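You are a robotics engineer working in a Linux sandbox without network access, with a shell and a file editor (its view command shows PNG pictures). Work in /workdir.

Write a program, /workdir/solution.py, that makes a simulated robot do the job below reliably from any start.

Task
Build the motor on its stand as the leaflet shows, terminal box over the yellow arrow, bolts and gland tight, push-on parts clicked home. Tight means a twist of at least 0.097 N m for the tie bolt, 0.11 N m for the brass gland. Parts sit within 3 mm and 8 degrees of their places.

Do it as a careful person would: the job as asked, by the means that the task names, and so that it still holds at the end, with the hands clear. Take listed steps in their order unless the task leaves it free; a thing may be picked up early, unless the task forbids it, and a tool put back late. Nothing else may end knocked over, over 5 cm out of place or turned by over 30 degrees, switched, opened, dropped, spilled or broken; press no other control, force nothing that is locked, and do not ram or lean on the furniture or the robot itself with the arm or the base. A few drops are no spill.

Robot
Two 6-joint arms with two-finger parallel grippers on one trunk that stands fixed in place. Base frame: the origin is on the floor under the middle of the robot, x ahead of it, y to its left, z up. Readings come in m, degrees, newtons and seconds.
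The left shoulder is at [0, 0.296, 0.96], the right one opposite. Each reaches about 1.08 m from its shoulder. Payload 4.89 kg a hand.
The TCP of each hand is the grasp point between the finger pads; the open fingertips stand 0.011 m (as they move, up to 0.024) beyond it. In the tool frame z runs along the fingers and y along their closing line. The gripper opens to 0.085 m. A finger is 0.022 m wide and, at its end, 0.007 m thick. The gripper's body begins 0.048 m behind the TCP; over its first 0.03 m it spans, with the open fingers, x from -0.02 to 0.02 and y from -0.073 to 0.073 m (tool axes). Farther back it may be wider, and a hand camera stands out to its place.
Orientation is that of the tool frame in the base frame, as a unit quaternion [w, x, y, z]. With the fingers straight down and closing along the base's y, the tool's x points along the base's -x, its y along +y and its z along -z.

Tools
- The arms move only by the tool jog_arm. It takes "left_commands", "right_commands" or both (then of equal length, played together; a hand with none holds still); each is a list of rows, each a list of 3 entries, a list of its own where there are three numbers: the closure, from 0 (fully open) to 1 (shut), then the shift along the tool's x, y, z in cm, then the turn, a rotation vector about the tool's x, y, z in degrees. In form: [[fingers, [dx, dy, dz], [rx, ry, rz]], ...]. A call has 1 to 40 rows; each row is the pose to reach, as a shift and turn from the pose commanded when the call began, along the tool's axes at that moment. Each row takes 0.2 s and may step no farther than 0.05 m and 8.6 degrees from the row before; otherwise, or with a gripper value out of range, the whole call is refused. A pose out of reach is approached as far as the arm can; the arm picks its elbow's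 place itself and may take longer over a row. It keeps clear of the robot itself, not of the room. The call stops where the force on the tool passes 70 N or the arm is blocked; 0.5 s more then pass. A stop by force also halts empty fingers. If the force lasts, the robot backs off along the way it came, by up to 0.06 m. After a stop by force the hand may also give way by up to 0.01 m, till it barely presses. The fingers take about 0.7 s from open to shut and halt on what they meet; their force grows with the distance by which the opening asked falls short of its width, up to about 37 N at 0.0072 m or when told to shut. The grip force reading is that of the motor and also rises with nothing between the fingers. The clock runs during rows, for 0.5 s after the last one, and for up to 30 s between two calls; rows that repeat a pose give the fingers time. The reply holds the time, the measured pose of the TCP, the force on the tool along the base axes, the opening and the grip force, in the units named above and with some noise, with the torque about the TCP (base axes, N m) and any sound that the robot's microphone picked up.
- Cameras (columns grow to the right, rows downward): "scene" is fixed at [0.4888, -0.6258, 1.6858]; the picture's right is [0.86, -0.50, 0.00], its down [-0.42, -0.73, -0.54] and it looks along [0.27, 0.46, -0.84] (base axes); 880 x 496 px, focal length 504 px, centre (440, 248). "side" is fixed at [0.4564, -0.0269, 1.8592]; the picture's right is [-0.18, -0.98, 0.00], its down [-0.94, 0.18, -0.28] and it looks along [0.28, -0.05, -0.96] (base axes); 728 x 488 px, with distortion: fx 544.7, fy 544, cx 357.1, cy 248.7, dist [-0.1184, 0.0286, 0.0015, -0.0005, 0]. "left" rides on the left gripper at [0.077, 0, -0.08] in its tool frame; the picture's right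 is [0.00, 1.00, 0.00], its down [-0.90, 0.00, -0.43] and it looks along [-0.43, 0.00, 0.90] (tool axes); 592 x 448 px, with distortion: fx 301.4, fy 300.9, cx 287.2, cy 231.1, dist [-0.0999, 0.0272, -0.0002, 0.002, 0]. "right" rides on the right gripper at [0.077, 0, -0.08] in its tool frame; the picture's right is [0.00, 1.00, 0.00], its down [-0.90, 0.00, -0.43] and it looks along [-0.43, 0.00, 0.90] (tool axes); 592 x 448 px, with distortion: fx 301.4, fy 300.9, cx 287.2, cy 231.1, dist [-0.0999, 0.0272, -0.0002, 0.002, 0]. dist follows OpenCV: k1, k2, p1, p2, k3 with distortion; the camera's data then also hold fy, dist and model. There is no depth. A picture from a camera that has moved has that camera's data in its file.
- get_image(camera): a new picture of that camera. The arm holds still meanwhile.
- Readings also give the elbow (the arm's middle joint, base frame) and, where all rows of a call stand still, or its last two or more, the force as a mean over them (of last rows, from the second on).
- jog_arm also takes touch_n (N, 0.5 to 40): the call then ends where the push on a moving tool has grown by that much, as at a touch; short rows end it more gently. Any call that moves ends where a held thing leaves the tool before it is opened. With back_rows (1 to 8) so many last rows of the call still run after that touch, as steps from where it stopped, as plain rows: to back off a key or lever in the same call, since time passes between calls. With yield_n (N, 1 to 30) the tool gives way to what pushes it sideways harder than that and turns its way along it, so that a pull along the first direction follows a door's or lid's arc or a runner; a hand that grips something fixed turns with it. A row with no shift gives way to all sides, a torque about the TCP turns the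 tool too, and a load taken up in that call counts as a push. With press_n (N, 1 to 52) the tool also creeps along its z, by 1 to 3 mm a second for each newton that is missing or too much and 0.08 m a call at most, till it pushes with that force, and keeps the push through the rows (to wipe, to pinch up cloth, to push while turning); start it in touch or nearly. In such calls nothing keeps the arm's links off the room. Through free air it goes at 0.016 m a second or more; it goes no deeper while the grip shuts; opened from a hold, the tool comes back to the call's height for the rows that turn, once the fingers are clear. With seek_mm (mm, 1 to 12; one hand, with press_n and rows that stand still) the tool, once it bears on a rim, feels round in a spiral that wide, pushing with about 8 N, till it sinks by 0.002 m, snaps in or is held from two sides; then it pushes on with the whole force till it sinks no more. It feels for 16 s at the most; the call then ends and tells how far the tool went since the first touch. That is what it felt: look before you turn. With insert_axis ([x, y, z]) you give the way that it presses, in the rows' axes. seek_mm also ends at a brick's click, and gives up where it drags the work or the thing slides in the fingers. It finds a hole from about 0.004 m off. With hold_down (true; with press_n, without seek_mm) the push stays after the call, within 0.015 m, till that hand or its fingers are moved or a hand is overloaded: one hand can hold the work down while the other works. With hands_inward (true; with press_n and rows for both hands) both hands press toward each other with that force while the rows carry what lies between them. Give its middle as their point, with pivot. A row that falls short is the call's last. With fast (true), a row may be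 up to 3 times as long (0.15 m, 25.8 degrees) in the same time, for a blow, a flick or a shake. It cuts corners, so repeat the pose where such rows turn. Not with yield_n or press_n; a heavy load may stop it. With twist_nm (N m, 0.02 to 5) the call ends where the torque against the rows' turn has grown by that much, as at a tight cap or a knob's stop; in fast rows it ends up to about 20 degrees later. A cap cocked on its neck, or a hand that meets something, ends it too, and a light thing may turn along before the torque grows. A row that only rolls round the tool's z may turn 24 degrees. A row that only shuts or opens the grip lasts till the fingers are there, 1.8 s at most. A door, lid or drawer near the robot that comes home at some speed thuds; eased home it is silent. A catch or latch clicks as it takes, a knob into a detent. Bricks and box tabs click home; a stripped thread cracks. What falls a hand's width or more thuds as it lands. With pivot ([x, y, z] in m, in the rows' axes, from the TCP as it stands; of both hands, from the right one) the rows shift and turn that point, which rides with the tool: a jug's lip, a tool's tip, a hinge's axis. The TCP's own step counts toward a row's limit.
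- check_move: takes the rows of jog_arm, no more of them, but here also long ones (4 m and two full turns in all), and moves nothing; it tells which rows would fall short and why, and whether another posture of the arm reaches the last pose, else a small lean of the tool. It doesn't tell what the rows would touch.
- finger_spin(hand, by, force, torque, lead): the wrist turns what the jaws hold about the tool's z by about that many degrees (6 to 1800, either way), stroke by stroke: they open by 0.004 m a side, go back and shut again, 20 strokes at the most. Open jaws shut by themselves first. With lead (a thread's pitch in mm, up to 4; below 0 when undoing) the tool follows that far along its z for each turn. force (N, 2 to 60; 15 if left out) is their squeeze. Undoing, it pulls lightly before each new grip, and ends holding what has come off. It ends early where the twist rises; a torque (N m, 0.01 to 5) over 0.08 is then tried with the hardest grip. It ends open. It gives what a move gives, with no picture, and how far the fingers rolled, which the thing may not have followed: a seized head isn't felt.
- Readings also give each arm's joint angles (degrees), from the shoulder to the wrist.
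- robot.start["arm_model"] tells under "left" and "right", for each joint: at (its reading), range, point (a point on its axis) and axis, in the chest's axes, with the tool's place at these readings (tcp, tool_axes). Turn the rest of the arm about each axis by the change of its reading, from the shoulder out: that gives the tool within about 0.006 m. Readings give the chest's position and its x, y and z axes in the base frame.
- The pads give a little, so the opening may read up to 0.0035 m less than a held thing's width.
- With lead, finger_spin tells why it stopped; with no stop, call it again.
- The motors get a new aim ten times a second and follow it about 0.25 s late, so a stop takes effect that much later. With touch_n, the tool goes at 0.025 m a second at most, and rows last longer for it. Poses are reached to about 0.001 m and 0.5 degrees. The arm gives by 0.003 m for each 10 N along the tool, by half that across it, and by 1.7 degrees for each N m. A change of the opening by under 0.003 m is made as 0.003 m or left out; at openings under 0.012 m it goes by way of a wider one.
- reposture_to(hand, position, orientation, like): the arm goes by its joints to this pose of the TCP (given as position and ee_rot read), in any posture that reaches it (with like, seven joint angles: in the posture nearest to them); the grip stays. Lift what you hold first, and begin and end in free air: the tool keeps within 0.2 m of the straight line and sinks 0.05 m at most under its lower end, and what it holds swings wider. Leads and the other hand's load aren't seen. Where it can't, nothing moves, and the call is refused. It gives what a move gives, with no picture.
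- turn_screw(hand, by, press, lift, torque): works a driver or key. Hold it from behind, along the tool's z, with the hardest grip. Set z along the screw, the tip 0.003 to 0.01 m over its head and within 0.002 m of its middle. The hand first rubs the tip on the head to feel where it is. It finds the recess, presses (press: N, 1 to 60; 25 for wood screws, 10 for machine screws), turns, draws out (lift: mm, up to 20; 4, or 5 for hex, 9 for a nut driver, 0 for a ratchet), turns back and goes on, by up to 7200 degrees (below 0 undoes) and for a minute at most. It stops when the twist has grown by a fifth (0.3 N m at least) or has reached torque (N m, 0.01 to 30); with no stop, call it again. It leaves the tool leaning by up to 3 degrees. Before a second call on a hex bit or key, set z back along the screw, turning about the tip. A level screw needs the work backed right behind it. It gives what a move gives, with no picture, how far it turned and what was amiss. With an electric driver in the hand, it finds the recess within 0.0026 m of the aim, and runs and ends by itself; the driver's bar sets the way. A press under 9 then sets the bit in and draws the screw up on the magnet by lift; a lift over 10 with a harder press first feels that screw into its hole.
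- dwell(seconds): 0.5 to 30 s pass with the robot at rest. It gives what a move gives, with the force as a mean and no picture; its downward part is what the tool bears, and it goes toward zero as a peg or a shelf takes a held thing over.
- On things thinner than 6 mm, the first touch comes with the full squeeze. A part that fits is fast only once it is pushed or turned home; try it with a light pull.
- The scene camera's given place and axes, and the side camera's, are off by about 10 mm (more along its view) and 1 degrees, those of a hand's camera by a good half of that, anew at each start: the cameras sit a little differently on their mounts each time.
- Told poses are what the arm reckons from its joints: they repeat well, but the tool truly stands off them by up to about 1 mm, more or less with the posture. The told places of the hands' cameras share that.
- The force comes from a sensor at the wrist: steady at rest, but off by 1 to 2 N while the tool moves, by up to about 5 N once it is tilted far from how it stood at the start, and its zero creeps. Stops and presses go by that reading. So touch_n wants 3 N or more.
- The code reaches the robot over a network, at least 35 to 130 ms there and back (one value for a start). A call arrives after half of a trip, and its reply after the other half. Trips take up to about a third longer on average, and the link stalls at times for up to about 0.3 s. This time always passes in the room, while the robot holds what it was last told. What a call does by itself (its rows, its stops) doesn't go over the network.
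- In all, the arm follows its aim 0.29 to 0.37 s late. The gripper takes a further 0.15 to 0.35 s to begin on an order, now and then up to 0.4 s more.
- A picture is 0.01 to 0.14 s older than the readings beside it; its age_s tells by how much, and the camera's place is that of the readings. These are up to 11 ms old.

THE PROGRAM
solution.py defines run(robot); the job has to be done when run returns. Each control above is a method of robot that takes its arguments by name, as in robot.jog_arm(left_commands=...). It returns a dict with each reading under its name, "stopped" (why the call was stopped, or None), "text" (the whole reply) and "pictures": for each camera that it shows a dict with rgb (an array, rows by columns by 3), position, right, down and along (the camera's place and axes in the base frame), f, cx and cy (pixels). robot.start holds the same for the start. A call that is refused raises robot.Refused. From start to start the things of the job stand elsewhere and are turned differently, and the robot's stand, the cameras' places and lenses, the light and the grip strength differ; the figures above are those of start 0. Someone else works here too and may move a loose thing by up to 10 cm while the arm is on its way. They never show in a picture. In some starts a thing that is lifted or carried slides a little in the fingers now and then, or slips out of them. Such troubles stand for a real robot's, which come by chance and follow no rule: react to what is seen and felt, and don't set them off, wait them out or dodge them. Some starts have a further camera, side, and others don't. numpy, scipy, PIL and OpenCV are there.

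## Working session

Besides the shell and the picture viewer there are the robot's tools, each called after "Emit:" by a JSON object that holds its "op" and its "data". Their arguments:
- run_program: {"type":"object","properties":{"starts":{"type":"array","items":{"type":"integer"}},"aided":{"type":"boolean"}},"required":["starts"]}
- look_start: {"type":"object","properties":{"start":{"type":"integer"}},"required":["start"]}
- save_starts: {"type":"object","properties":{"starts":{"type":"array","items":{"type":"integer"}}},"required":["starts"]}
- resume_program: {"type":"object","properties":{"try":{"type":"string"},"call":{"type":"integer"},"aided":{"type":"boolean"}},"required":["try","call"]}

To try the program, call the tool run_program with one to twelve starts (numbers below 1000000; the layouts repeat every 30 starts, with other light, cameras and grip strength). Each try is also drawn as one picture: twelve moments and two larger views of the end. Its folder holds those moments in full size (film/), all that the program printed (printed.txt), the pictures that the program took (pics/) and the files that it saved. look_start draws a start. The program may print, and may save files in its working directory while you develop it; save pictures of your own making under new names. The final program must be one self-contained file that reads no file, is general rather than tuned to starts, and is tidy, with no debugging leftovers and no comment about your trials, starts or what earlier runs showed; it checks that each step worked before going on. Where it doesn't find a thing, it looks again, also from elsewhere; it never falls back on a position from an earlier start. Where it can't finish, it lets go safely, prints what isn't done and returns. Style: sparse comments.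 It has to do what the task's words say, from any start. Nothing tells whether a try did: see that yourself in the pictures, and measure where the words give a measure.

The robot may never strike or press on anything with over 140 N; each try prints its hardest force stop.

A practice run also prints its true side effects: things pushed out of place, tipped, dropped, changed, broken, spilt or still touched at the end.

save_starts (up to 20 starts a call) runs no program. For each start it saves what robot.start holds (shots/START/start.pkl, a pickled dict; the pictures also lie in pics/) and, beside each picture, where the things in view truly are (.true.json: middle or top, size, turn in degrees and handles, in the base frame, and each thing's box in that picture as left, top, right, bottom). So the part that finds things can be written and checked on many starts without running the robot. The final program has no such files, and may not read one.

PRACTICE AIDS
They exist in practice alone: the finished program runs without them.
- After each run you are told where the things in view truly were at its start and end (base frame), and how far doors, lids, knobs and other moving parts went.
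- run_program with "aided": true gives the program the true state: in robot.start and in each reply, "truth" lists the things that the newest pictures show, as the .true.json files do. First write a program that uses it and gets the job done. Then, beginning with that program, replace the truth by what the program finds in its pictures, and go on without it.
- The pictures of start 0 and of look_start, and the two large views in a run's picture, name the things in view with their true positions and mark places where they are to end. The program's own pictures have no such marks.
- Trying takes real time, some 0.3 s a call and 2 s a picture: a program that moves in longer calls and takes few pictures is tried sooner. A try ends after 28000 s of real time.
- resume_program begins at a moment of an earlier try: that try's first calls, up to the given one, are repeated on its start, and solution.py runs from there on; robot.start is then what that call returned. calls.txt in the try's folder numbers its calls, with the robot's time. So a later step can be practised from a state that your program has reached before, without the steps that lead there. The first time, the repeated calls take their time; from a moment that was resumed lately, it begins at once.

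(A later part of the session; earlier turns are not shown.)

```bash
cd /workdir; for s in 100 104 116 122 130; do echo == $s; grep -E "ASKED|ASIDE|seated|TROUBLE|MOUTH|not in its|badly" runs/047_start$s/log.txt | cut -c1-200 | head -50; done
```

```text
== 100
   # seated flange 1.16 [ 0.1  0.4 -0.3] pics 22,23 est-true [ 0.4  0.5 -0.3] tilt 0.5/0 yaw 90.0/-90.0 true [820. 200. 770.] [35. 55.]
   # TROUBLE the bearing slipped out of the fingers 
   # seated bearing 1.23 [-0.   0.3  0.1] pics 34,35 est-true [ 0.4  0.6 -0.3] tilt 0.1/0 yaw -0.0/-45.0 true [820. 200. 778.] [48. 58.]
   # seated stator 1.06 [-0.2  0.2  0.3] pics 42,43 est-true [0.  0.6 0.4] tilt 1.0/0 yaw -90.9/-91.0 true [798. 219. 808.] [ 43. 123.]
   # seated rotor 0.79 [1.7 0.  0.3] pics 62,63 est-true [1.9 0.5 0.4] tilt 0.5/0 yaw -0.9/100.0 true [820. 200. 825.] [ 13. 188.]
   # seated second bearing 1.07 [-0.7  0.   0.1] pics 69,70 est-true [ 0.4  0.5 -0.3] tilt 0.6/0 yaw -0.9/-61.0 true [820. 200. 853.] [123. 133.]
   # seated washer 1.11 [-0.2  0.3 -0.1] pics 76,77 est-true [ 1.   0.7 -0.5] tilt 0.2/0 yaw -0.9/-58.0 true [820. 200. 860.] [133. 137.]
   # seated shield 1.09 [-0.2  0.2 -0.1] pics 83,84 est-true [ 0.9  0.6 -0.4] tilt 0.6/0 yaw 90.8/-1.0 true [820. 200. 856.] [118. 144.]
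   # ASKED 0 0.5
   # ASIDE
   # seated seal 1.16 [-1.2  1.4 39.5] pics 99,100 est-true [-0.  -0.1 -0.5] tilt 21.9/154 yaw 72.5/-96.0 true [820. 202. 913.] [179. 197.]
   # seated seal 1.08 [-1.1  1.7 39.7] pics 101,102,103 est-true [ 0.1  0.1 -0.3] tilt 24.7/154 yaw 73.3/-96.0 true [820. 202. 913.] [179. 197.]
   # seated seal 0.78 [-1.   2.8 40.9] pics 104,105 est-true [0.1 0.2 1.9] tilt 3.1/143 yaw -90.9/-94.0 true [820. 203. 912.] [177. 197.]
   # seated seal 0.69 [-0.9  2.4 38. ] pics 106,107,108 est-true [ 0.3 -0.2 -1. ] tilt 4.0/143 yaw -91.0/-94.0 true [820. 203. 912.] [177. 197.]
   # TROUBLE the seal is not in its place 
   # seated seal 0.68 [-1.   2.7 39.3] pics 109,110 est-true [0.2 0.1 0.3] tilt 9.5/143 yaw -90.9/-94.0 true [820. 203. 912.] [177. 197.]
   # seated seal 0.67 [-0.6  2.4 37.8] pics 111,112,113 est-true [ 0.6 -0.2 -1.2] tilt 12.4/143 yaw -91.9/-94.0 true [820. 203. 912.] [177. 197.]
   # seated seal 0.59 [-1.2  4.8 40.9] pics 114,115 est-true [-0.1  1.2  1.9] tilt 1.2/132 yaw -90.9/-98.0 true [820. 204. 912.] [176. 199.]
   # seated seal 0.61 [-0.9  3.5 37.3] pics 116,117,118 est-true [ 0.3 -0.1 -1.7] tilt 16.6/132 yaw -91.8/-98.0 true [820. 204. 912.] [176. 199.]
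   # seated seal 1.11 [-0.8 -0.   0. ] pics 127,128 est-true [0.4 0.4 0. ] tilt 0.6/180 yaw 14.1/-170.0 true [820. 200. 873.] [144. 152.]
   # ASKED 1 -1.0
   # ASIDE
   # seated seal 1.14 [-0.8  0.5 -0.1] pics 138,139 est-true [ 0.4 -0.  -0.1] tilt 0.2/180 yaw -30.9/157.0 true [820. 201. 873.] [144. 152.]
   # ASKED 2 0.5
   # ASIDE
   # seated seal 1.12 [-0.9  0.5 -0.3] pics 149,150 est-true [ 0.3  1.  -0.3] tilt 0.3/180 yaw 29.1/-110.0 true [820. 200. 873.] [144. 152.]
   # ASKED 3 -1.0
   # ASIDE
   # seated seal 1.12 [-0.9 -0.1 -0.4] pics 160,161 est-true [ 0.3  0.3 -0.4] tilt 0.1/180 yaw -60.9/131.0 true [820. 200. 873.] [144. 152.]
== 104
   # seated flange 1.2 [ 1.   0.2 -0.9] pics 22,23 est-true [ 0.8 -0.1 -0.9] tilt 0.1/0 yaw 90.0/-90.0 true [870. 150. 770.] [35. 55.]
   # seated bearing 1.27 [ 0.1  0.1 -0.1] pics 29,30 est-true [ 0.4 -0.1 -0.5] tilt 0.3/0 yaw -15.0/-75.0 true [870. 150. 778.] [48. 58.]
   # seated stator 1.05 [-1.   0.2  0. ] pics 37,38 est-true [-0.3 -0.2  0.4] tilt 0.9/0 yaw -89.4/-90.0 true [847. 169. 808.] [ 43. 123.]
   # seated rotor 0.83 [ 1.2 -0.5 -0.2] pics 54,55 est-true [ 0.9 -0.5 -0.1] tilt 0.6/0 yaw -14.4/-176.0 true [870. 150. 825.] [ 13. 188.]
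   # seated second bearing 1.17 [-0.8  0.6  0.5] pics 61,62 est-true [-0.3  0.3  0.1] tilt 0.5/0 yaw -14.3/-29.0 true [870. 150. 853.] [123. 133.]
   # seated washer 1.09 [-1.1  1.2  0.6] pics 68,69 est-true [-0.6  0.8  0.2] tilt 0.3/0 yaw -14.4/-75.0 true [870. 150. 860.] [133. 137.]
   # seated shield 1.1 [-0.9  0.2  0.1] pics 76,77 est-true [ 0.5 -0.2 -0.2] tilt 0.6/0 yaw -0.4/91.0 true [869. 150. 856.] [118. 144.]
   # ASKED 0 0.5
   # ASIDE
   # seated seal 1.18 [-0.7  1.1 38.4] pics 91,92 est-true [ 0.7 -0.3 -0.6] tilt 13.7/16 yaw -13.7/17.0 true [869. 151. 912.] [180. 194.]
   # seated seal 1.14 [-1.   1.1 38.6] pics 93,94,95 est-true [ 0.5 -0.3 -0.4] tilt 15.3/16 yaw -13.7/17.0 true [869. 151. 912.] [180. 194.]
   # seated seal 1.05 [-0.5  0.1 -0.8] pics 96,97 est-true [-0.1 -0.3 -0.8] tilt 0.5/0 yaw -89.4/18.0 true [870. 150. 873.] [144. 152.]
   # ASKED 1 -1.0
   # ASIDE
   # seated seal 1.14 [ 0.3  1.2 38.7] pics 107,108 est-true [ 0.8 -0.1 -1.3] tilt 16.7/17 yaw 13.9/49.0 true [870. 151. 913.] [180. 195.]
   # seated seal 1.12 [-0.2  1.1 39.5] pics 109,110,111 est-true [ 0.2 -0.3 -0.5] tilt 17.2/17 yaw 14.1/49.0 true [870. 151. 913.] [180. 195.]
   # seated seal 1.11 [-0.2  0.5 -0.9] pics 112,113 est-true [ 0.3  0.1 -0.9] tilt 0.1/0 yaw -89.4/66.0 true [870. 150. 873.] [144. 152.]
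   # ASKED 2 0.5
   # ASIDE
   # seated seal 1.12 [-0.9 -0.4 39.2] pics 123,124 est-true [ 0.6  0.2 -0.8] tilt 18.9/19 yaw -42.2/-23.0 true [869. 149. 913.] [180. 195.]
   # seated seal 1.12 [-1.1 -0.3 39.7] pics 125,126,127 est-true [ 0.4  0.3 -0.3] tilt 19.6/19 yaw -41.8/-23.0 true [869. 149. 913.] [180. 195.]
   # seated seal 1.18 [-0.9  0.1 37.4] pics 128,129 est-true [ 0.5 -0.3 -0.6] tilt 13.4/14 yaw -88.9/-25.0 true [869. 150. 911.] [179. 193.]
   # seated seal 1.15 [-0.9  0.1 37.4] pics 130,131,132 est-true [ 0.5 -0.3 -0.6] tilt 14.7/14 yaw -88.5/-25.0 true [869. 150. 911.] [179. 193.]
   # TROUBLE the seal is not in its place 
   # seated seal 1.15 [-1.  -0.1 37.2] pics 133,134 est-true [ 0.4 -0.5 -0.8] tilt 13.5/14 yaw -88.8/-25.0 true [869. 150. 911.] [179. 193.]
   # seated seal 1.13 [-1.1  0.1 37.5] pics 135,136,137 est-true [ 0.3 -0.3 -0.6] tilt 14.7/14 yaw -88.7/-25.0 true [869. 150. 911.] [179. 193.]
   # seated seal 1.06 [-0.6  0.1 -0.7] pics 138,139 est-true [ 0.9 -0.3 -0.7] tilt 0.5/0 yaw -89.4/-28.0 true [869. 150. 873.] [144. 152.]
   # ASKED 3 -1.0
   # ASIDE
   # seated seal 1.08 [-2.1  0.1 40.1] pics 149,150 est-true [-0.6  0.7  0.1] tilt 3.8/19 yaw 45.6/90.0 true [869. 149. 913.] [179. 196.]
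   # seated seal 1.14 [-1.6  0.1 39.4] pics 151,152,153 est-true [-0.2  0.8 -0.6] tilt 17.6/19 yaw 45.8/90.0 true [869. 149. 913.] [179. 196.]
   # seated seal 1.03 [-0.9  0.3 -1. ] pics 154,155 est-true [ 0.5 -0.1 -1. ] tilt 0.1/0 yaw -89.4/82.0 true [869. 150. 873.] [144. 152.]
== 116
   # seated flange 1.19 [ 1.1 -0.7 -0.3] pics 18,19 est-true [ 0.7 -1.2 -0.3] tilt 0.4/0 yaw 0.0/0.0 true [870.  50. 770.] [35. 55.]
   # seated bearing 1.26 [ 0.  -0.2  0.8] pics 25,26 est-true [ 0.3 -0.9  0.4] tilt 0.3/0 yaw -15.0/-75.0 true [870.  50. 778.] [48. 58.]
   # seated stator 1.01 [-0.8 -0.1  0.6] pics 35,36 est-true [-0.1 -0.3  0.7] tilt 0.7/0 yaw -89.5/-89.0 true [847.  68. 808.] [ 43. 123.]
   # seated rotor 0.76 [1.5 1.1 0.2] pics 42,43 est-true [1.2 0.3 0.3] tilt 0.5/0 yaw 30.5/38.0 true [870.  50. 825.] [ 13. 188.]
   # seated second bearing 1.09 [-0.5 -0.5  0.8] pics 49,50 est-true [ 0.1 -0.8  0.4] tilt 0.8/0 yaw -14.5/-71.0 true [870.  50. 853.] [123. 133.]
   # seated washer 0.98 [-1.7 -0.1  2.1] pics 56,57 est-true [-0.1 -0.3  1.7] tilt 0.2/0 yaw -14.5/-60.0 true [869.  50. 860.] [133. 137.]
   # TROUBLE the fingers did not close on the shield 
   # seated shield 1.02 [ 0.3 -0.9  1. ] pics 71,72 est-true [-0.2 -1.1  0.8] tilt 0.5/0 yaw -0.3/90.0 true [871.  50. 856.] [118. 144.]
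   # ASKED 0 0.5
   # ASIDE
   # seated seal -0.28 [-0.7  3.9 -5.7] pics 82,83 est-true [27.  24.6  7.3] tilt 5.2/180 yaw 30.5/-59.0 true [843.  29. 860.] [131. 139.]
   # seated seal -0.17 [-1.3  4.  -5.8] pics 84,85,86 est-true [26.3 24.8  7.2] tilt 10.1/180 yaw 31.7/-59.0 true [843.  29. 860.] [131. 139.]
   # TROUBLE the seal is not in its place 
   # seated seal -0.19 [ 4.7 -1.3 -6.3] pics 87,88 est-true [32.3 19.4  6.7] tilt 1.1/180 yaw 31.6/-59.0 true [843.  29. 860.] [131. 139.]
   # seated seal -0.25 [ 4.7 -1.2 -5.2] pics 89,90,91 est-true [32.3 19.6  7.8] tilt 2.5/180 yaw 32.5/-59.0 true [843.  29. 860.] [131. 139.]
   # seated seal 1.12 [ 0.9 -0.3 38.9] pics 100,101 est-true [ 0.5 -1.5 -0.1] tilt 18.7/160 yaw -29.9/-106.0 true [871.  51. 912.] [179. 196.]
   # seated seal 1.04 [ 0.1  0.1 39.9] pics 102,103,104 est-true [-0.3 -1.2  0.9] tilt 19.4/160 yaw -30.3/-106.0 true [871.  51. 912.] [179. 196.]
   # seated seal 1.08 [ 0.3 -1.   0.1] pics 105,106 est-true [-0.2 -1.3  0.1] tilt 0.4/180 yaw -89.5/-109.0 true [871.  50. 873.] [144. 152.]
   # ASKED 1 -1.0
   # ASIDE
   # seated seal 1.18 [ 0.3 -1.6 37.2] pics 116,117 est-true [ 0.9 -1.8 -1.8] tilt 14.7/166 yaw -31.8/-64.0 true [870.  50. 912.] [179. 194.]
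   # seated seal 1.14 [-0.8 -0.8 39. ] pics 118,119,120 est-true [-0.2 -1.1 -0. ] tilt 13.8/166 yaw -30.6/-64.0 true [870.  50. 912.] [179. 194.]
   # seated seal 1.09 [ 0.1 -0.8 -0.1] pics 121,122 est-true [-0.3 -1.1 -0.1] tilt 0.4/180 yaw -89.5/-66.0 true [871.  50. 873.] [144. 152.]
   # ASKED 2 0.5
   # ASIDE
   # seated seal 1.11 [-0.  -0.2 39. ] pics 132,133 est-true [ 0.6 -1.4  0. ] tilt 16.3/161 yaw -42.7/-62.0 true [870.  51. 912.] [179. 196.]
   # seated seal 1.07 [-0.6  0.2 39.9] pics 134,135,136 est-true [-0.  -1.1  0.9] tilt 18.1/161 yaw -43.1/-62.0 true [870.  51. 912.] [179. 196.]
   # seated seal 1.06 [-0.  -0.7  0. ] pics 137,138 est-true [ 0.6 -0.9  0. ] tilt 0.4/180 yaw -89.4/-68.0 true [870.  50. 873.] [144. 152.]
   # ASKED 3 -1.0
   # ASIDE
   # seated seal 1.13 [-0.  -0.4 38.6] pics 148,149 est-true [ 0.6 -0.7 -0.4] tilt 14.4/163 yaw -43.0/-156.0 true [870.  50. 912.] [179. 195.]
   # seated seal 1.11 [-0.6  0.  39.5] pics 150,151,152 est-true [ 0.  -0.2  0.5] tilt 16.1/163 yaw -43.1/-156.0 true [870.  50. 912.] [179. 195.]
   # seated seal 1.06 [-0.6 -0.9  0.1] pics 153,154 est-true [ 0.  -1.2  0.1] tilt 0.4/180 yaw -89.5/-152.0 true [870.  50. 873.] [144. 152.]
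== 122
   # seated flange 1.18 [ 0.8 -0.5 -0.6] pics 23,24 est-true [ 0.6 -0.3 -0.6] tilt 0.4/0 yaw 89.9/0.0 true [870.  50. 770.] [35. 55.]
   # seated bearing 1.22 [-0.3  0.1  0.2] pics 30,31 est-true [-0.2  0.  -0.2] tilt 0.1/0 yaw -15.1/-75.0 true [870.  50. 778.] [48. 58.]
   # TROUBLE the fingers did not close on the stator 
   # seated stator 0.98 [-0.  -0.8 -0.3] pics 48,49 est-true [ 0.6 -0.1 -0.8] tilt 1.0/0 yaw -89.7/-90.0 true [848.  68. 808.] [ 43. 123.]
   # seated rotor 0.81 [1.5 0.6 0.3] pics 55,56 est-true [1.5 1.1 0.4] tilt 0.6/0 yaw 30.3/-156.0 true [870.  49. 825.] [ 13. 188.]
   # seated second bearing 1.08 [-0.7 -0.9  0.4] pics 62,63 est-true [ 0.3 -0.1 -0. ] tilt 0.6/0 yaw -14.7/-44.0 true [870.  49. 853.] [123. 133.]
   # seated washer 1.04 [-1.4 -0.3  1. ] pics 69,70 est-true [-0.4  0.5  0.6] tilt 0.1/0 yaw -14.7/-60.0 true [870.  49. 860.] [133. 137.]
   # seated shield 1.02 [ 0.  -0.9 -0.1] pics 76,77 est-true [-0.1 -0.  -0.4] tilt 0.7/0 yaw -0.0/180.0 true [871.  49. 856.] [118. 144.]
   # ASKED 0 0.5
   # ASIDE
   # seated seal 1.1 [-1.3  0.6 39.6] pics 87,88 est-true [ 0.7  0.5 -0.3] tilt 20.8/25 yaw 31.5/-13.0 true [869.  50. 913.] [178. 198.]
   # seated seal 1.04 [-1.3  0.6 39.6] pics 89,90,91 est-true [ 0.7  0.5 -0.4] tilt 23.0/25 yaw 31.9/-13.0 true [869.  50. 913.] [178. 198.]
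   # seated seal 1.08 [-0.6 -0.5 -0.8] pics 92,93 est-true [ 0.3  0.4 -0.8] tilt 0.5/0 yaw -89.7/-9.0 true [870.  49. 873.] [144. 152.]
   # ASKED 1 -1.0
   # ASIDE
   # seated seal -0.26 [ 1.6 -3.  -4.6] pics 103,104 est-true [ 25.5 -26.2   8.4] tilt 1.3/180 yaw -44.2/77.0 true [847.  73. 860.] [131. 139.]
   # seated seal -0.3 [ 3.3 -1.5 -6.9] pics 105,106,107 est-true [ 27.3 -24.7   6.1] tilt 3.5/180 yaw -44.0/77.0 true [847.  73. 860.] [131. 139.]
   # TROUBLE the seal is not in its place 
   # seated seal -0.2 [ 2.7 -2.2 -6.8] pics 108,109 est-true [ 26.6 -25.4   6.2] tilt 0.5/180 yaw -44.2/77.0 true [847.  73. 860.] [131. 139.]
   # seated seal -0.23 [ 3.7 -0.6 -7. ] pics 110,111,112 est-true [ 27.7 -23.8   6. ] tilt 1.2/180 yaw -44.7/77.0 true [847.  73. 860.] [131. 139.]
   # seated seal 1.15 [-0.5  0.3 39. ] pics 121,122 est-true [ 0.4  0.2 -1. ] tilt 16.0/161 yaw -58.5/64.0 true [870.  50. 913.] [180. 195.]
   # seated seal 1.11 [-0.5  0.2 39. ] pics 123,124,125 est-true [ 0.4 -0.  -1. ] tilt 17.4/161 yaw -58.5/64.0 true [870.  50. 913.] [180. 195.]
   # seated seal 1.08 [-0.8 -0.6 -0.6] pics 126,127 est-true [ 0.1  0.2 -0.6] tilt 0.3/180 yaw -89.7/53.0 true [870.  49. 873.] [144. 152.]
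   # ASKED 2 0.5
   # ASIDE
   # seated seal 1.11 [-1.9 -0.9 39.5] pics 137,138 est-true [ 0.  -0.  -0.5] tilt 19.9/159 yaw -45.0/22.0 true [869.  49. 913.] [180. 196.]
   # seated seal 1.12 [-1.8 -0.9 39.4] pics 139,140,141 est-true [ 0.2 -0.1 -0.5] tilt 20.0/159 yaw -44.8/22.0 true [869.  49. 913.] [180. 196.]
   # seated seal 1.08 [-1.  -0.8 -0.5] pics 142,143 est-true [-0.   0.  -0.5] tilt 0.5/180 yaw -89.7/38.0 true [870.  49. 873.] [144. 152.]
   # ASKED 3 -1.0
   # ASIDE
   # seated seal 1.11 [ 0.3 -0.7 39. ] pics 153,154 est-true [ 0.2 -0.8 -1. ] tilt 20.6/158 yaw -74.6/-20.0 true [871.  50. 913.] [178. 197.]
   # seated seal 1.07 [ 0.1 -0.4 39.3] pics 155,156,157 est-true [ 0.  -0.6 -0.7] tilt 21.9/158 yaw -75.8/-20.0 true [871.  50. 913.] [178. 197.]
   # seated seal 1.1 [-0.4 -0.3 -0.7] pics 158,159 est-true [ 0.6  0.5 -0.7] tilt 0.3/180 yaw -89.7/-10.0 true [870.  49. 873.] [144. 152.]
== 130
   # seated flange 1.13 [ 0.4 -0.5 -1. ] pics 22,23 est-true [ 0.4 -0.5 -1. ] tilt 0.6/0 yaw 89.8/-90.0 true [820. 200. 770.] [35. 55.]
   # TROUBLE the bearing slipped out of the fingers 
   # seated bearing 1.1 [ 0.2  0.  -0.5] pics 28,29 est-true [ 0.4 -0.2 -0.9] tilt 0.2/0 yaw -0.2/-69.0 true [820. 200. 778.] [48. 58.]
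   # seated stator 1.02 [ 0.  -0.2 -0.3] pics 35,36 est-true [-0.1 -0.7 -0.2] tilt 1.0/0 yaw -90.3/-90.0 true [798. 219. 808.] [ 43. 123.]
   # seated rotor 0.8 [ 1.9 -0.1  0.3] pics 47,48 est-true [ 1.9 -0.5  0.4] tilt 0.6/0 yaw -0.3/101.0 true [820. 200. 825.] [ 13. 188.]
   # seated second bearing 1.08 [-0.3  0.1 -0.4] pics 54,55 est-true [-0.2 -0.4 -0.8] tilt 0.5/0 yaw -0.3/-30.0 true [821. 200. 853.] [123. 133.]
   # seated washer 1.09 [-0.5 -0.4 -1.1] pics 61,62 est-true [-0.4 -0.8 -1.5] tilt 0.2/0 yaw -90.3/-148.0 true [821. 200. 860.] [133. 137.]
   # seated shield 1.04 [-0.4 -0.3 -0.3] pics 68,69 est-true [-0.3  0.3 -0.6] tilt 0.6/0 yaw 90.5/0.0 true [821. 199. 856.] [118. 144.]
   # ASKED 0 0.5
   # TROUBLE the seal sits badly in the fingers 
   # ASIDE
   # seated seal 1.16 [-0.9  0.3 38.8] pics 87,88 est-true [ 0.3 -0.1 -1.2] tilt 11.2/16 yaw -0.1/-58.0 true [820. 200. 913.] [180. 195.]
   # seated seal 1.1 [-1.   0.5 38.8] pics 89,90,91 est-true [ 0.2  0.  -1.2] tilt 14.7/16 yaw 1.1/-58.0 true [820. 200. 913.] [180. 195.]
   # seated seal 1.12 [-0.5  0.1 -0.4] pics 92,93 est-true [-0.3 -0.3 -0.4] tilt 0.3/0 yaw -90.3/-73.0 true [821. 200. 873.] [144. 152.]
   # ASKED 1 -1.0
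   # ASIDE
   # seated seal 1.01 [-0.1  0.1 38.1] pics 103,104 est-true [ 0.  -0.3 -0.9] tilt 11.0/16 yaw -30.9/-70.0 true [821. 200. 912.] [180. 195.]
   # seated seal 1.05 [-0.2  0.3 38.3] pics 105,106,107 est-true [-0.1 -0.2 -0.7] tilt 14.6/16 yaw -31.5/-70.0 true [821. 200. 912.] [180. 195.]
   # seated seal 1.09 [-1.   0.1 -1.3] pics 108,109 est-true [ 0.1 -0.4 -1.3] tilt 0.1/0 yaw -90.3/-70.0 true [820. 200. 873.] [144. 152.]
   # ASKED 2 0.5
   # ASIDE
   # seated seal 1.06 [-1.   0.8 39.2] pics 119,120 est-true [ 0.2  0.4 -0.8] tilt 9.2/17 yaw 29.7/-37.0 true [820. 200. 913.] [180. 196.]
   # seated seal 1.08 [-1.1  0.8 38.9] pics 121,122,123 est-true [ 0.1  0.4 -1.1] tilt 16.2/17 yaw 29.7/-37.0 true [820. 200. 913.] [180. 196.]
   # seated seal 1.07 [-0.6 -0.2 -0.8] pics 124,125 est-true [ 0.5 -0.6 -0.8] tilt 0.3/0 yaw -90.3/-45.0 true [820. 200. 873.] [144. 152.]
   # ASKED 3 -1.0
   # TROUBLE the seal sits badly in the fingers 
   # ASIDE
   # seated seal 1.01 [-0.   0.7 38.7] pics 142,143 est-true [ 0.2 -0.7 -1.3] tilt 17.4/22 yaw -59.0/-49.0 true [821. 201. 913.] [179. 197.]
   # seated seal 1.02 [-0.1  0.9 39.3] pics 144,145,146 est-true [ 0.  -0.6 -0.7] tilt 21.6/22 yaw -58.8/-49.0 true [821. 201. 913.] [179. 197.]
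   # seated seal 1.1 [-0.6  0.3 -0.7] pics 147,148 est-true [ 0.5 -0.2 -0.7] tilt 0.2/0 yaw -90.3/-45.0 true [820. 200. 873.] [144. 152.]
```

```bash
cd /workdir; cat src/80_job.py
```

```text
# ---------------------------------------------------------------- the job

# The parts in the leaflet's order: what each goes into or over, its place on the stand,
# and the heights of its foot (mm) where it starts to go in and where it comes to rest.
Step = collections.namedtuple('Step', 'name guide at mouth rest')
AXIS = (0, 0)
STEPS = (
    Step('flange', 'stand', AXIS, 42, 35), Step('bearing', 'flange', AXIS, 55, 47.6),
    Step('stator', 'flange', AXIS, 52, 43), Step('rotor', 'stator', AXIS, 76, 12.6),
    Step('second bearing', 'rotor', AXIS, 188, 122.6), Step('washer', 'rotor', AXIS, 188, 132.6),
    Step('shield', 'rotor', AXIS, 188, 118),
    *(Step(name, 'shield', EARS[k], 130, 51) for name, k in zip(BOLTS, (0, 2, 1, 3))),
    Step('capacitor', 'stator', CUP, 77, 51), Step('block', 'stator', BOX, 91, 69),
    Step('gland', 'stator', BOSS, 92, 92), Step('lid', 'stator', BOX, 103, 87),
    Step('seal', 'rotor', AXIS, 188, 144), Step('fan', 'rotor', AXIS, 188, 153),
    Step('collar', 'rotor', AXIS, 188, 180), Step('cowl', 'rotor', AXIS, 190, 127),
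)
# The height of the foot when tight, the pitch, how high the fingertips stand on the screw, and its width across flats.
Screw = collections.namedtuple('Screw', 'seat pitch grip flats')
SCREWS = {'bolt': Screw(45 * MM, 1 * MM, 92 * MM, 13 * MM), 'gland': Screw(87 * MM, 1.5 * MM, 16 * MM, 20 * MM)}
PUSH_FITS = ('lid', 'fan', 'collar', 'cowl')
PUSHES, LIGHT_PUSH = (34, 46), 14
# The opening (mm) at which fingertips stand on a part with a hole in its top, astride the shaft.
ASTRIDE = {'flange': 33, 'stator': 76, 'bearing': 14, 'washer': 14, 'shield': 14, 'seal': 15, 'fan': 14, 'collar': 13}
TRIES = 12


def fingertip_holds(kind, opening):
    """Tool poses with the fingertips on the middle of the part's top, in the form of grasps."""
    top = SHAPES[kind].points[:, 2].max() * Z
    tools = [fingertips_at(top, yaw, lean, opening)
             for yaw in range(0, PERIODS.get(kind, 30), 30) for lean in (0, 8, -8, 16, -16, 24, -24)]
    return [np.array(tools), *np.tile([[opening], [0], [0]], len(tools))]


class Builder(Carrier):
    def place_of(self, step, height):
        """The part's pose with its foot at that height (mm), lined up with its guide."""
        guide, stand = self.things[step.guide], self.things['stand']
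        keyed = guide if guide.kind in PERIODS else self.things['stator']
        yaw = heading(stand.pose[:3, 0])
        yaw += wrapped(heading(keyed.pose[:3, 0]) - yaw, 90)
        return frame((*guide.pose[:2, 3], BENCH), turn(Z, yaw)) @ frame(np.r_[step.at, height] * MM)

    def clear_stand(self):
        """Sets aside what stands where the motor will be, or could not be picked up from beside it."""
        stand = self.things['stand'].pose
        motor = [(self.things[step.name].shape, stand @ frame(np.r_[step.at, step.rest] * MM)) for step in STEPS]
        footprint = Relief(0 * self.ground, motor[:3]).levels[-1] > BENCH
        for count, step in enumerate(STEPS):
            thing = self.things[step.name]
            if thing in self.known() and thing.loose and step.name in FREE_STANDING:
                relief = self.relief(thing)
                now, later = (self.pickup(thing, r).costs.min() for r in (relief, Relief(relief.bare, motor[:count])))
                in_the_way = footprint[cell_of(carry(thing.pose, thing.shape.points), FINE, footprint.shape)].any()
                if later > now + RELAY_COST or count and in_the_way:
                    self.set_aside(thing, motor[:count])

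    def install(self, step):
        thing = self.things[step.name]

        def goals(relief):
            heights = [step.rest] + [step.rest + up for up in (2, 4.5, 7, 10) if step.rest + up < step.mouth - 2]
            return [Stop(thing.kind, self.place_of(step, height), relief, self.hands, 0.7 * (height - step.rest),
                         self.things[step.guide], (step.mouth - height) * MM, tried=thing.tried) for height in heights]

        if norm(thing.pose[:2, 3] - self.place_of(step, 0)[:2, 3]) > 0.02 or not self.seat(step):
            thing.loose = True
            if not self.seat(step, self.move(thing, goals)):
                raise Trouble(f'the {thing.name} is not in its place')
        if thing.kind in SCREWS:
            self.tighten(thing, SCREWS[thing.kind])
        if thing.name in PUSH_FITS:
            self.push_home(thing)

    def seat(self, step, hand=None):
        """Returns whether the part is down in its place. One that has stuck short of it gets a light push."""
        if self.seated(step, hand):
            return True
        thing, place = self.things[step.name], self.place_of(step, step.rest)
        offset = centre_of(thing.kind, thing.pose) - centre_of(thing.kind, place)
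        highest = (step.mouth - step.rest + 4 if thing.kind == 'seal' else 10) * MM
        if thing.lost or norm(offset[:2]) > 4 * MM or not 0 < offset[2] < highest or angle(thing.pose[:3, 2], Z) > 30:
            return False
        thing.pose = shifted(place, offset[2] * Z)
        hand, _ = self.fingertips_on(thing, may_give=True)
        hand.press(LIGHT_PUSH, 10 + int(offset[2] / (4 * MM)))
        hand.rise(offset[2] + 0.025)
        hand.set_fingers(0.06)
        return self.seated(step, hand)

    def seated(self, step, hand=None):
        """Looks whether the part is down in its place, from all sides if it seems not to be, and notes where it is."""
        thing, place = self.things[step.name], self.place_of(step, step.rest)
        rotation = hand.pose[:3, :3] if hand else turn(Y, -10) @ DOWN
        hand = hand or self.nearest_hand(place[:3, 3])
        top = carry(place, thing.shape.points[:, 2].max() * Z)
        expected = min(alike(thing.kind, place), key=lambda way: apart(way, thing.pose)[1])
        lowest = (SCREWS[thing.kind].seat / MM - step.rest if thing.kind in SCREWS else 0) - 3.5
        views, thing.seen_by = [], None
        for shots in ([(rotation, 0.175, 38), (rotation, 0.16, 3)], [(side, 0.175, 22) for side in SIDES]):
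            views += [self.look_at(hand, top, *shot) for shot in shots]
            rating, pose = pose_on_axis(thing.kind, expected, (step.mouth - step.rest) * MM, views, self.scenery(thing))
            offset = centre_of(thing.kind, pose) - centre_of(thing.kind, expected)
            note('seated', thing, pose, rating, offset / MM, views=views)
            thing.lost = rating < thing.least_rating
            in_place = norm(offset[:2]) <= 4 * MM and lowest < offset[2] / MM < 3 and angle(pose[:3, 2], Z) <= 5
            thing.loose = thing.lost or not in_place
            if not thing.loose:
                height = place[2, 3] + (min(offset[2], 0) if thing.kind in SCREWS else 0)
                thing.pose = frame((*(place[:2, 3] + offset[:2] / 2), height), turn(Z, heading(pose[:3, 0])))
                return True
        if not thing.lost:
            thing.pose = pose
        return False

    def fingertips_on(self, thing, may_give=False):
        """Sets fingertips lightly on top of the thing. Returns the hand and the felt height of the thing's foot."""
        opening = ASTRIDE.get(thing.kind, 0) * MM
        holds = fingertip_holds(thing.kind, opening)
        stop = Stop(thing.kind, shifted(thing.pose, 2 * MM * Z), self.relief(thing), self.hands, holds=holds)
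        if stop.costs.min() == np.inf:
            raise Trouble(f'the top of the {thing.name} is out of reach')
        index, hold = np.unravel_index(stop.costs.argmin(), stop.costs.shape)
        hand, (pose, tool, _, _) = self.hands[index], stop.way(index, hold)
        if not self.touch(hand, tool, opening) and not may_give:
            hand.rise(0.03)
            raise Trouble(f'the fingertips did not meet the {thing.name}')
        return hand, (hand.pose @ inverse(tool) @ pose)[2, 3]

    def push_home(self, thing):
        """Pushes on the part till its click is heard. If none comes, the part is taken off again."""
        pusher, _ = self.fingertips_on(thing)
        note('touch', thing.name, (_ - BENCH) / MM)
        for force in PUSHES:
            pusher.press(force, 8)
            note('push', force, 0, pusher.clicked)
            if home := any(hand.clicked for hand in self.hands):
                break
        pusher.press(3, 6)
        pusher.rise(0.03)
        pusher.set_fingers(0.06)
        if not home:
            thing.loose = True
            self.set_aside(thing)
            raise Trouble(f'the {thing.name} did not click home')

    def turning_pose(self, thing, screw):
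        """The best hand, starting pose and stroke (degrees) to turn the screw with: upright, if it reaches so."""
        head, relief, options = np.r_[thing.pose[:2, 3], BENCH + screw.seat + screw.grip], self.relief(thing), []
        for lean, yaw, stroke in itertools.product((0, 4, 7, 10, 13, 16), range(0, 360, 15), (120, 60)):
            rotation = turn(Z, yaw) @ turn(Y, -lean) @ DOWN
            tool = frame(head + 0.1 * MM * lean * Z - rotation[:, 2] * tip_depth(screw.flats), rotation)
            poses = np.array([swung(tool, Z, -a, head) for a in range(0, stroke + 1, 15)])
            cost = np.minimum(relief.crowding(poses, screw.flats + 9 * MM), 20).mean() + lean + 30 * (lean > 0)
            options += [(cost + hand.strain(poses, relief, 0.02).max() - stroke / 30, hand, tool, stroke)
                        for hand in self.hands if np.abs(np.diff(hand.posture(poses)[1])).max() < 90]
        cost, *how = min(options, key=first)
        note('spin', thing.name, how[0].name, cost, 'lean', angle(how[1][:3, 2], -Z), 'roll', how[0].posture(how[1])[1], 'stroke', how[2])
        if cost == np.inf:
            raise Trouble(f'the {thing.name} is out of reach')
        return how

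    def tighten(self, thing, screw):
        """Turns the screw till two strokes in a row stick fast, and feels whether it is down on its seat."""
        hand, tool, stroke = self.turning_pose(thing, screw)
        to_go, stuck = thing.pose[2, 3] - BENCH - screw.seat, 0
        start = shifted(tool, to_go * Z)
        self.travel(hand, shifted(start, 0.02 * Z), screw.flats + 12 * MM)
        hand.settle(shifted(start, 0.02 * Z))
        if hand.feel(start, 5, 3 * MM) and apart(hand.pose, start)[0] > 2.5 * MM:
            hand.rise(0.025)
            raise Trouble(f'the fingers did not get round the {thing.name}')
        while stuck < 2 and to_go > -4 * MM:
            step = 10 if stuck or to_go < screw.pitch / 2 else 30
            fast = hand.wrench(shifted(tool, max(to_go, 0) * Z), thing.pose[:3, 3], screw, stroke, step)
            stuck, to_go = (stuck + 1) * fast, to_go - screw.pitch * stroke / 360
        hand.rise(0.025)
        thing.pose[2, 3] = BENCH + screw.seat
        hand, foot = self.fingertips_on(thing)
        note('screwed', stuck, to_go / MM, (foot - BENCH) / MM)
        hand.rise(0.025)
        if stuck < 2 or abs(foot - thing.pose[2, 3]) > 2.2 * MM:
            raise Trouble(f'the {thing.name} is not tight')

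    def free_hands(self):
        for hand in self.hands:
            if hand.load:
                self.unload(hand)

    def persist(self, action, *arguments):
        """Tries an action again after trouble, with empty hands."""
        for _ in range(TRIES):
            try:
                self.free_hands()
                return action(*arguments)
            except (Trouble, ValueError, cv2.error) as trouble:
                print(f'Trouble: {trouble}.')
                note('TROUBLE', str(trouble), '' if isinstance(trouble, Trouble) else __import__('traceback').format_exc())
                reason = str(trouble)
        raise Trouble(reason)

    def withdraw(self):
        for hand in self.hands:
            self.persist(self.park, hand)


def run(robot):
    builder, to_do = Builder(robot), list(STEPS)
    try:
        builder.persist(builder.survey)
        while to_do:
            if builder.things['stator'].loose:
                builder.persist(builder.clear_stand)
            builder.persist(builder.install, to_do[0])
            to_do.pop(0)
            note('DONE', len(STEPS) - len(to_do))
        print('The motor is built.')
    except Trouble as trouble:
        print(f'Stopped, as {trouble}. Not done: {", ".join(step.name for step in to_do)}.')
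    try:
        builder.withdraw()
    except Trouble as trouble:
        print(f'The hands are not clear, as {trouble}.')
```

```bash
cd /workdir; cat src/75_carry.py
```

```text
# ---------------------------------------------------------------- carrying things

RELAY_COST, LOOK_COST = 8, 3


def fingertips_at(point, yaw, lean, opening=0):
    """The tool pose that puts the fingertips' lowest edge on the point."""
    rotation = turn(Z, yaw) @ turn(Y, lean) @ DOWN
    return frame(point - rotation @ (-7 * MM * np.sign(lean), 0, tip_depth(opening)), rotation)


class Carrier(Bench):
    def free_places(self, thing, relief):
        """Level spots with room all round and off the stand: a good one for both arms, and one for each."""
        flat = np.abs(relief.bare[::2, ::2] - self.support) < 2 * MM
        flat &= self.outline & (norm(GRID - self.things['stand'].pose[:2, 3]) > 0.135)
        room = cv2.distanceTransform(flat.astype(np.uint8), cv2.DIST_L2, 5) * CELL
        even = cv2.dilate(self.support, disc(1)) == cv2.erode(self.support, disc(1))
        size = np.ptp(thing.shape.points, axis=0).max() / 2
        room[cv2.distanceTransform(even.astype(np.uint8), cv2.DIST_L2, 5) * CELL < size + 8 * MM] = -9
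        merit = np.minimum(room, size + 0.045) - 0.04 * norm(GRID - thing.middle[:2])
        far = [np.maximum(norm(GRID - hand.shoulder[:2]) - 0.8, 0) for hand in self.hands]
        places = []
        for cost in (np.maximum(*far), *far):
            cell = np.unravel_index(np.argmax(merit - 0.3 * cost), merit.shape)
            if room[cell] > size + 5 * MM and all(norm(GRID[cell] - other) > 0.04 for other in places):
                places.append(GRID[cell])
        return places

    def rests(self, thing, relief, holds=None):
        """Stops where the thing may be put down between two carries."""
        stops, tray = [], self.things['tray']
        stop = functools.partial(Stop, thing.kind, relief=relief, hands=self.hands, cost=RELAY_COST, holds=holds)
        places = self.free_places(thing, relief)
        for rest in RESTS.get(thing.kind, (UP,)):
            upright = abs(rest[2, 2]) > 0.9
            if upright and thing.kind == 'rotor':
                stops.append(stop(tray.pose @ frame(np.r_[HOLDER, 10] * MM), guide=tray, depth=45 * MM))
                continue
            turns = range(0, max(PERIODS.get(thing.kind, 0), 1), 30) if upright else range(0, 360, 45)
            stops += [stop(resting(thing.shape, turn(Z, a) @ rest, place, self.support))
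                      for place in places for a in turns]
        return stops

    def pickup(self, thing, relief):
        light = thing.kind in ('gland', 'block', 'lid') or thing.kind in RESTS and abs(thing.pose[2, 2]) < 0.5
        return Stop(thing.kind, thing.pose, relief, self.hands, skews=(-18, 18) if light else (), tried=thing.tried)

    def plan(self, thing, goals, *without):
        """The cost of getting the thing to a goal, whether one carry does it, and the first carry."""
        relief = self.relief(thing, *without)
        start, ends = self.pickup(thing, relief), goals(relief)
        start.costs += [[LOOK_COST * (thing.seen_by not in (None, hand.name))] for hand in self.hands]
        cost, index, hold, stop = first_move(start, ends, [])
        if cost > 1.5 * RELAY_COST:
            cost, index, hold, stop = first_move(start, ends, self.rests(thing, relief))
        return cost, stop in ends, self.hands[index], start.way(index, hold), stop, stop.way(index, hold)

    def move(self, thing, goals, may_clear=True):
        """Carries the thing to one of the goals, putting it down on the way for another grip if need be."""
        for _ in range(14):
            if thing.lost:
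                self.recover(thing)
            cost, direct, hand, (pose, tool, width, gap), stop, (end, _, _, end_gap) = self.plan(thing, goals)
            note('plan', thing.name, hand.name, cost, 'lean', round(angle(tool[:3, 2], -Z)), 'width', round(width / MM), gap / MM, end_gap / MM, 'direct' if direct else 'relay', end[:3, 3] / MM)
            if cost == np.inf:
                self.make_room(thing, goals, may_clear)
            elif thing.seen_by != hand.name:
                self.inspect(thing, hand, tool, width + 2 * gap)
            else:
                thing.pose = pose
                self.take(thing, hand, tool, width, gap)
                self.deliver(hand, stop, end, width + 2 * end_gap)
                if direct:
                    return hand
        raise Trouble(f'the {thing.name} could not be got to its place')

    def make_room(self, thing, goals, may_clear):
        """Moves away the neighbour that keeps the hand from taking or placing the thing, or else drags it free."""
        spots = np.array([thing.middle, self.things['stand'].middle])[:, :2]
        for other in self.known(thing) if may_clear else ():
            near = norm(spots - other.middle[:2]).min() < 0.17
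            if other.loose and near and self.plan(thing, goals, other)[0] < np.inf:
                return self.set_aside(other)
        thing.lost, relief = True, self.relief(thing)
        cost, *how = min(self.drags(thing, relief), key=first, default=[np.inf])
        if cost == np.inf:
            raise Trouble(f'there is no way to move the {thing.name}')
        self.drag(thing, *how)

    def drags(self, thing, relief):
        """Ways to draw a thing that no grasp fits toward a place where one does: cost, hand, tool pose and shift."""
        def pickup_cost(by):
            pose = lowered(thing.shape, shifted(thing.pose, by), self.support)
            return min(Stop(thing.kind, pose, relief, self.hands).costs.min(), 150 + by[0] / MM)

        body = carry(thing.pose, thing.shape.points)
        tall = np.ptp(body[:, 2]) > 1.2 * np.ptp(body[:, :2], axis=0).max()
        if tall or self.pickup(thing, relief).costs.min() < np.inf:
            return
        top = body[body[:, 2] > body[:, 2].max() - 1 * MM].mean(0)
        for length, direction in itertools.product((25 * MM, 45 * MM, 70 * MM), range(0, 360, 30)):
            by = np.r_[polar(length, direction), 0]
            swept = body + np.linspace(0.2, 1, 9)[:, None, None] * by
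            blocked = (relief.bare[cell_of(swept, FINE, relief.bare.shape)] > swept[..., 2] + 2 * MM).any()
            if blocked or not self.outline[cell_of(swept)].all():
                continue
            leans, yaws = np.indices((6, 12)).reshape(2, -1) * [[-9], [30]]
            tools = np.array([fingertips_at(top + 3 * MM * unit(by), *way) for way in zip(yaws, leans)])
            paths = [np.array([shifted(tool, share * by) for tool in tools]) for share in (0, 0.5, 1)]
            crowding = np.max([relief.crowding(path, 0) for path in paths], 0) + (leans / 16) ** 2
            costs = crowding + np.max([[hand.strain(path, relief, 0.03) for path in paths] for hand in self.hands], 1)
            if costs.min() < np.inf:
                index, way = np.unravel_index(costs.argmin(), costs.shape)
                yield costs.min() + pickup_cost(by) + length / (10 * MM), self.hands[index], tools[way], by

    def drag(self, thing, hand, tool, by):
        note('drag', thing.name, hand.name, by / MM, 'lean', angle(tool[:3, 2], -Z))
        if self.touch(hand, tool, 0):
            hand.press(4, by=by)
        hand.rise(0.03)
        thing.pose = shifted(thing.pose, by)

    def touch(self, hand, tool, opening):
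        """Brings the fingertips down to about that pose. Returns whether they met something."""
        above = shifted(tool, 0.018 * Z)
        self.travel(hand, above, opening)
        hand.settle(above)
        return hand.feel(shifted(tool, -9 * MM * Z), 5, 1.5 * MM)

    def set_aside(self, thing, to_come=()):
        def elsewhere(relief):
            return self.rests(thing, Relief(relief.bare, [(thing.shape, thing.pose), *to_come]))

        self.move(thing, elsewhere, may_clear=False)

    def take(self, thing, hand, tool, width, gap):
        """Grips the thing and lifts it."""
        above = shifted(tool, 0.03 * Z)
        self.travel(hand, above, width + 2 * gap)
        hand.settle(above, gap / 5)
        thing.seen_by = None
        thing.tried.append(tool)
        tip = carry(tool, tip_depth(width) * Z)
        low = tip[2] - self.support[cell_of(tip)] < 3.2 * MM and angle(tool[:3, 2], -Z) < 17
        blocked = hand.feel(shifted(tool, -1 * MM * low * Z), 7, 3 * MM) and apart(hand.pose, tool)[0] > 2.5 * MM
        if not blocked:
            hand.set_fingers(0)
            if thing.kind == 'seal' and width / 2 < hand.opening < width - 3 * MM:
                # With no pin in it the rubber squashes, so it is held lightly.
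                hand.set_fingers(width + 2 * gap)
                hand.set_fingers(width - 1 * MM)
        excess = 1.2 * MM if thing.kind in ('block', 'lid') else 3.5 * MM
        if blocked or not width - 4.5 * MM < hand.opening < width + excess:
            hand.set_fingers(width + 2 * gap)
            hand.rise(0.04)
            raise Trouble(f'the fingers did not close on the {thing.name}')
        for each in self.hands:
            each.clicked = False
        grip = inverse(hand.pose) @ thing.pose
        grip[1, 3] -= carry(grip, carry(inverse(thing.pose), tool[:3, 3]))[1]
        hand.load, hand.grip, hand.width = thing, grip, hand.opening
        sunk = self.relief().depth(carry(thing.pose, thing.shape.points)) if thing.kind in ('bolt', 'rotor') else 0
        hand.rise(max(sunk, 0) + 0.025)
        self.check_grip(hand)

    def check_grip(self, hand, view=None):
        """Finds how the load sits in the fingers now. It is trouble if it has turned in them."""
        view, thing = view or hand.look(), hand.load
        rating, pose = held_pose(thing.kind, view, self.scenery())
        turned_by = apart(pose, view.tool @ hand.grip)[1]
        note('grip', thing, pose, rating, 'turned', turned_by, (pose - view.tool @ hand.grip)[:3, 3] / MM, views=[view])
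        hand.grip = inverse(view.tool) @ pose
        if turned_by > 12 or rating < 0.3:
            raise Trouble(f'the {thing.name} sits badly in the fingers')

    def deliver(self, hand, stop, pose, opening):
        if stop.guide:
            self.insert(hand, pose, stop.guide, stop.depth)
            self.let_go(hand, opening)
        else:
            self.travel(hand, shifted(pose @ inverse(hand.grip), 0.025 * Z))
            self.check_grip(hand)
            self.put_down(hand, pose, opening)

    def put_down(self, hand, pose, opening):
        thing, tool = hand.load, pose @ inverse(hand.grip)
        if not hand.jog(leg(hand.pose, shifted(tool, 5 * MM * Z), 5 * MM), touch_n=6):
            hand.feel(shifted(tool, -12 * MM * Z), 3, 0.8 * MM)
        self.let_go(hand, opening)
        thing.pose = lowered(thing.shape, tidied(thing.kind, thing.pose, self.support), self.support)

    def let_go(self, hand, opening):
        hand.give_up_load()
        hand.set_fingers(opening)
        hand.rise(0.03)

    def unload(self, hand):
        """Puts the load down on a free spot, as nearly level as the grip allows."""
        thing, index = hand.load, self.hands.index(hand)
        thing.pose, relief = hand.pose @ hand.grip, self.relief()
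        holds = [np.array([value]) for value in (inverse(hand.grip), hand.width, 6 * MM, 0)]
        stops = [stop for stop in self.rests(thing, relief, holds) if stop.costs[index, 0] < np.inf and not stop.guide]
        if stops:
            pose = min(stops, key=lambda stop: stop.costs[index, 0]).way(index, 0)[0]
        else:
            place = min(self.free_places(thing, relief), key=lambda place: norm(place - hand.shoulder[:2]))
            pose = resting(thing.shape, thing.pose[:3, :3], place, self.support)
        self.travel(hand, shifted(pose @ inverse(hand.grip), 0.04 * Z))
        self.put_down(hand, pose, hand.width + 12 * MM)

    def aim(self, hand, pose, guide, height):
        """Brings the load that high over its place and sights both. Returns the place as it is seen."""
        tool = shifted(pose @ inverse(hand.grip), height * Z)
        ahead = unit(np.cross(tool[:3, 1], -Z))
        self.travel(hand, hand.within_reach(shifted(tool, 0.01 * Z - 0.07 * ahead)), land=False)
        views = [hand.look()]
        self.travel(hand, tool)
        views.append(hand.look())
        self.check_grip(hand, views[1])
        spread = (1.5, 1.5, 1, 0, 0, 0.7 * (guide.kind in PERIODS))
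        seen = fit(guide.shape, guide.pose, views, spread, self.scenery(guide))[0]
        seen[2, 3] = guide.pose[2, 3]
        note('guide', guide, seen, (seen - guide.pose)[:3, 3] / MM, views=views)
        return seen @ inverse(guide.pose) @ pose

    def insert(self, hand, pose, guide, depth):
        """Lowers the load into or over the guide, down to the pose. A lightly held one is only brought to the mouth."""
        firm = hand.closure == 1
        for _ in range(3):
            place = self.aim(hand, pose, guide, depth + 0.025)
            hand.settle(shifted(place @ inverse(hand.grip), (depth + (7 if firm else MOUTH) * MM) * Z))
            if not firm or self.sink(hand, pose[2, 3]):
                return
            hand.rise(pose[2, 3] + depth + 0.02 - hand.foot)
        hand.load.tried.append(pose @ inverse(hand.grip))
        raise Trouble(f'the {hand.load.name} does not go in')

    def sink(self, hand, floor):
        """Presses the load down, feeling for the hole wherever it stops short. Returns whether it got to the floor."""
        hand.feel(shifted(hand.pose, (floor - hand.foot - 1 * MM) * Z), 6, 2 * MM)
        note('felt', (hand.foot - floor) / MM)
        seeks = 0
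        while (left := hand.foot - floor) > 1.5 * MM and seeks < 3:
            hand.press(7, int(min(left / MM, 78) / 2.5) + 6)
            note('pressed', (hand.foot - floor) / MM)
            if hand.foot - floor > max(left - 2 * MM, 1.5 * MM):
                self.check_grip(hand)
                if hand.foot - floor > 1.5 * MM:
                    hand.press(14, 5, seek_mm=3 + seeks)
                    note('sought', (hand.foot - floor) / MM)
                    seeks += 1
        return hand.foot - floor < 2.4 * MM
```

```bash
cd /workdir; grep -n -i "seal" src/*.py | grep -v "^src/80\|^src/75"; for d in runs/04[0-4]_start*; do echo $d $(grep -E "seated seal" $d/log.txt 2>/dev/null | sed -E 's/.*seated seal [-0-9.]+ (\[[^]]*\]).*/\1/' | tr '\n' ' '); done
```

```text
src/20_parts.py:8:PEGS = {'bearing': (-94, 112), 'second bearing': (-94, 52), 'washer': (-94, -8), 'seal': (-94, -63), 'collar': (35, 30)}
src/20_parts.py:87:    'seal': ring_shape(11, 8, 6, 'green'),
src/20_parts.py:100:         'block': (UP, SIDE, END, OVER), 'lid': (UP, SIDE, END), 'seal': (UP, SIDE), 'collar': (UP, SIDE)}
src/20_parts.py:101:RINGS = ('bearing', 'washer', 'seal', 'collar')
src/60_plan.py:97:        'seal': across(22, (4, 4.5, 0), (5, 3.5, 1.5), (5.5, 2, 7)),
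runs/040_start1056
runs/041_start1056
runs/042_start1056
runs/043_start1056
runs/044_start1082 [-0.3 -0.1 -0. ]
runs/044_start1086 [-0. -0.2 -1.5]
runs/044_start1087 [ 0.1 -0.6 -1.3]
runs/044_start1095 [-0.4 -0.7 -0.2]
runs/044_start1099 [-0.9 0.2 0.1]
runs/044_start1104 [-0.5 -0.7 -0.7]
```

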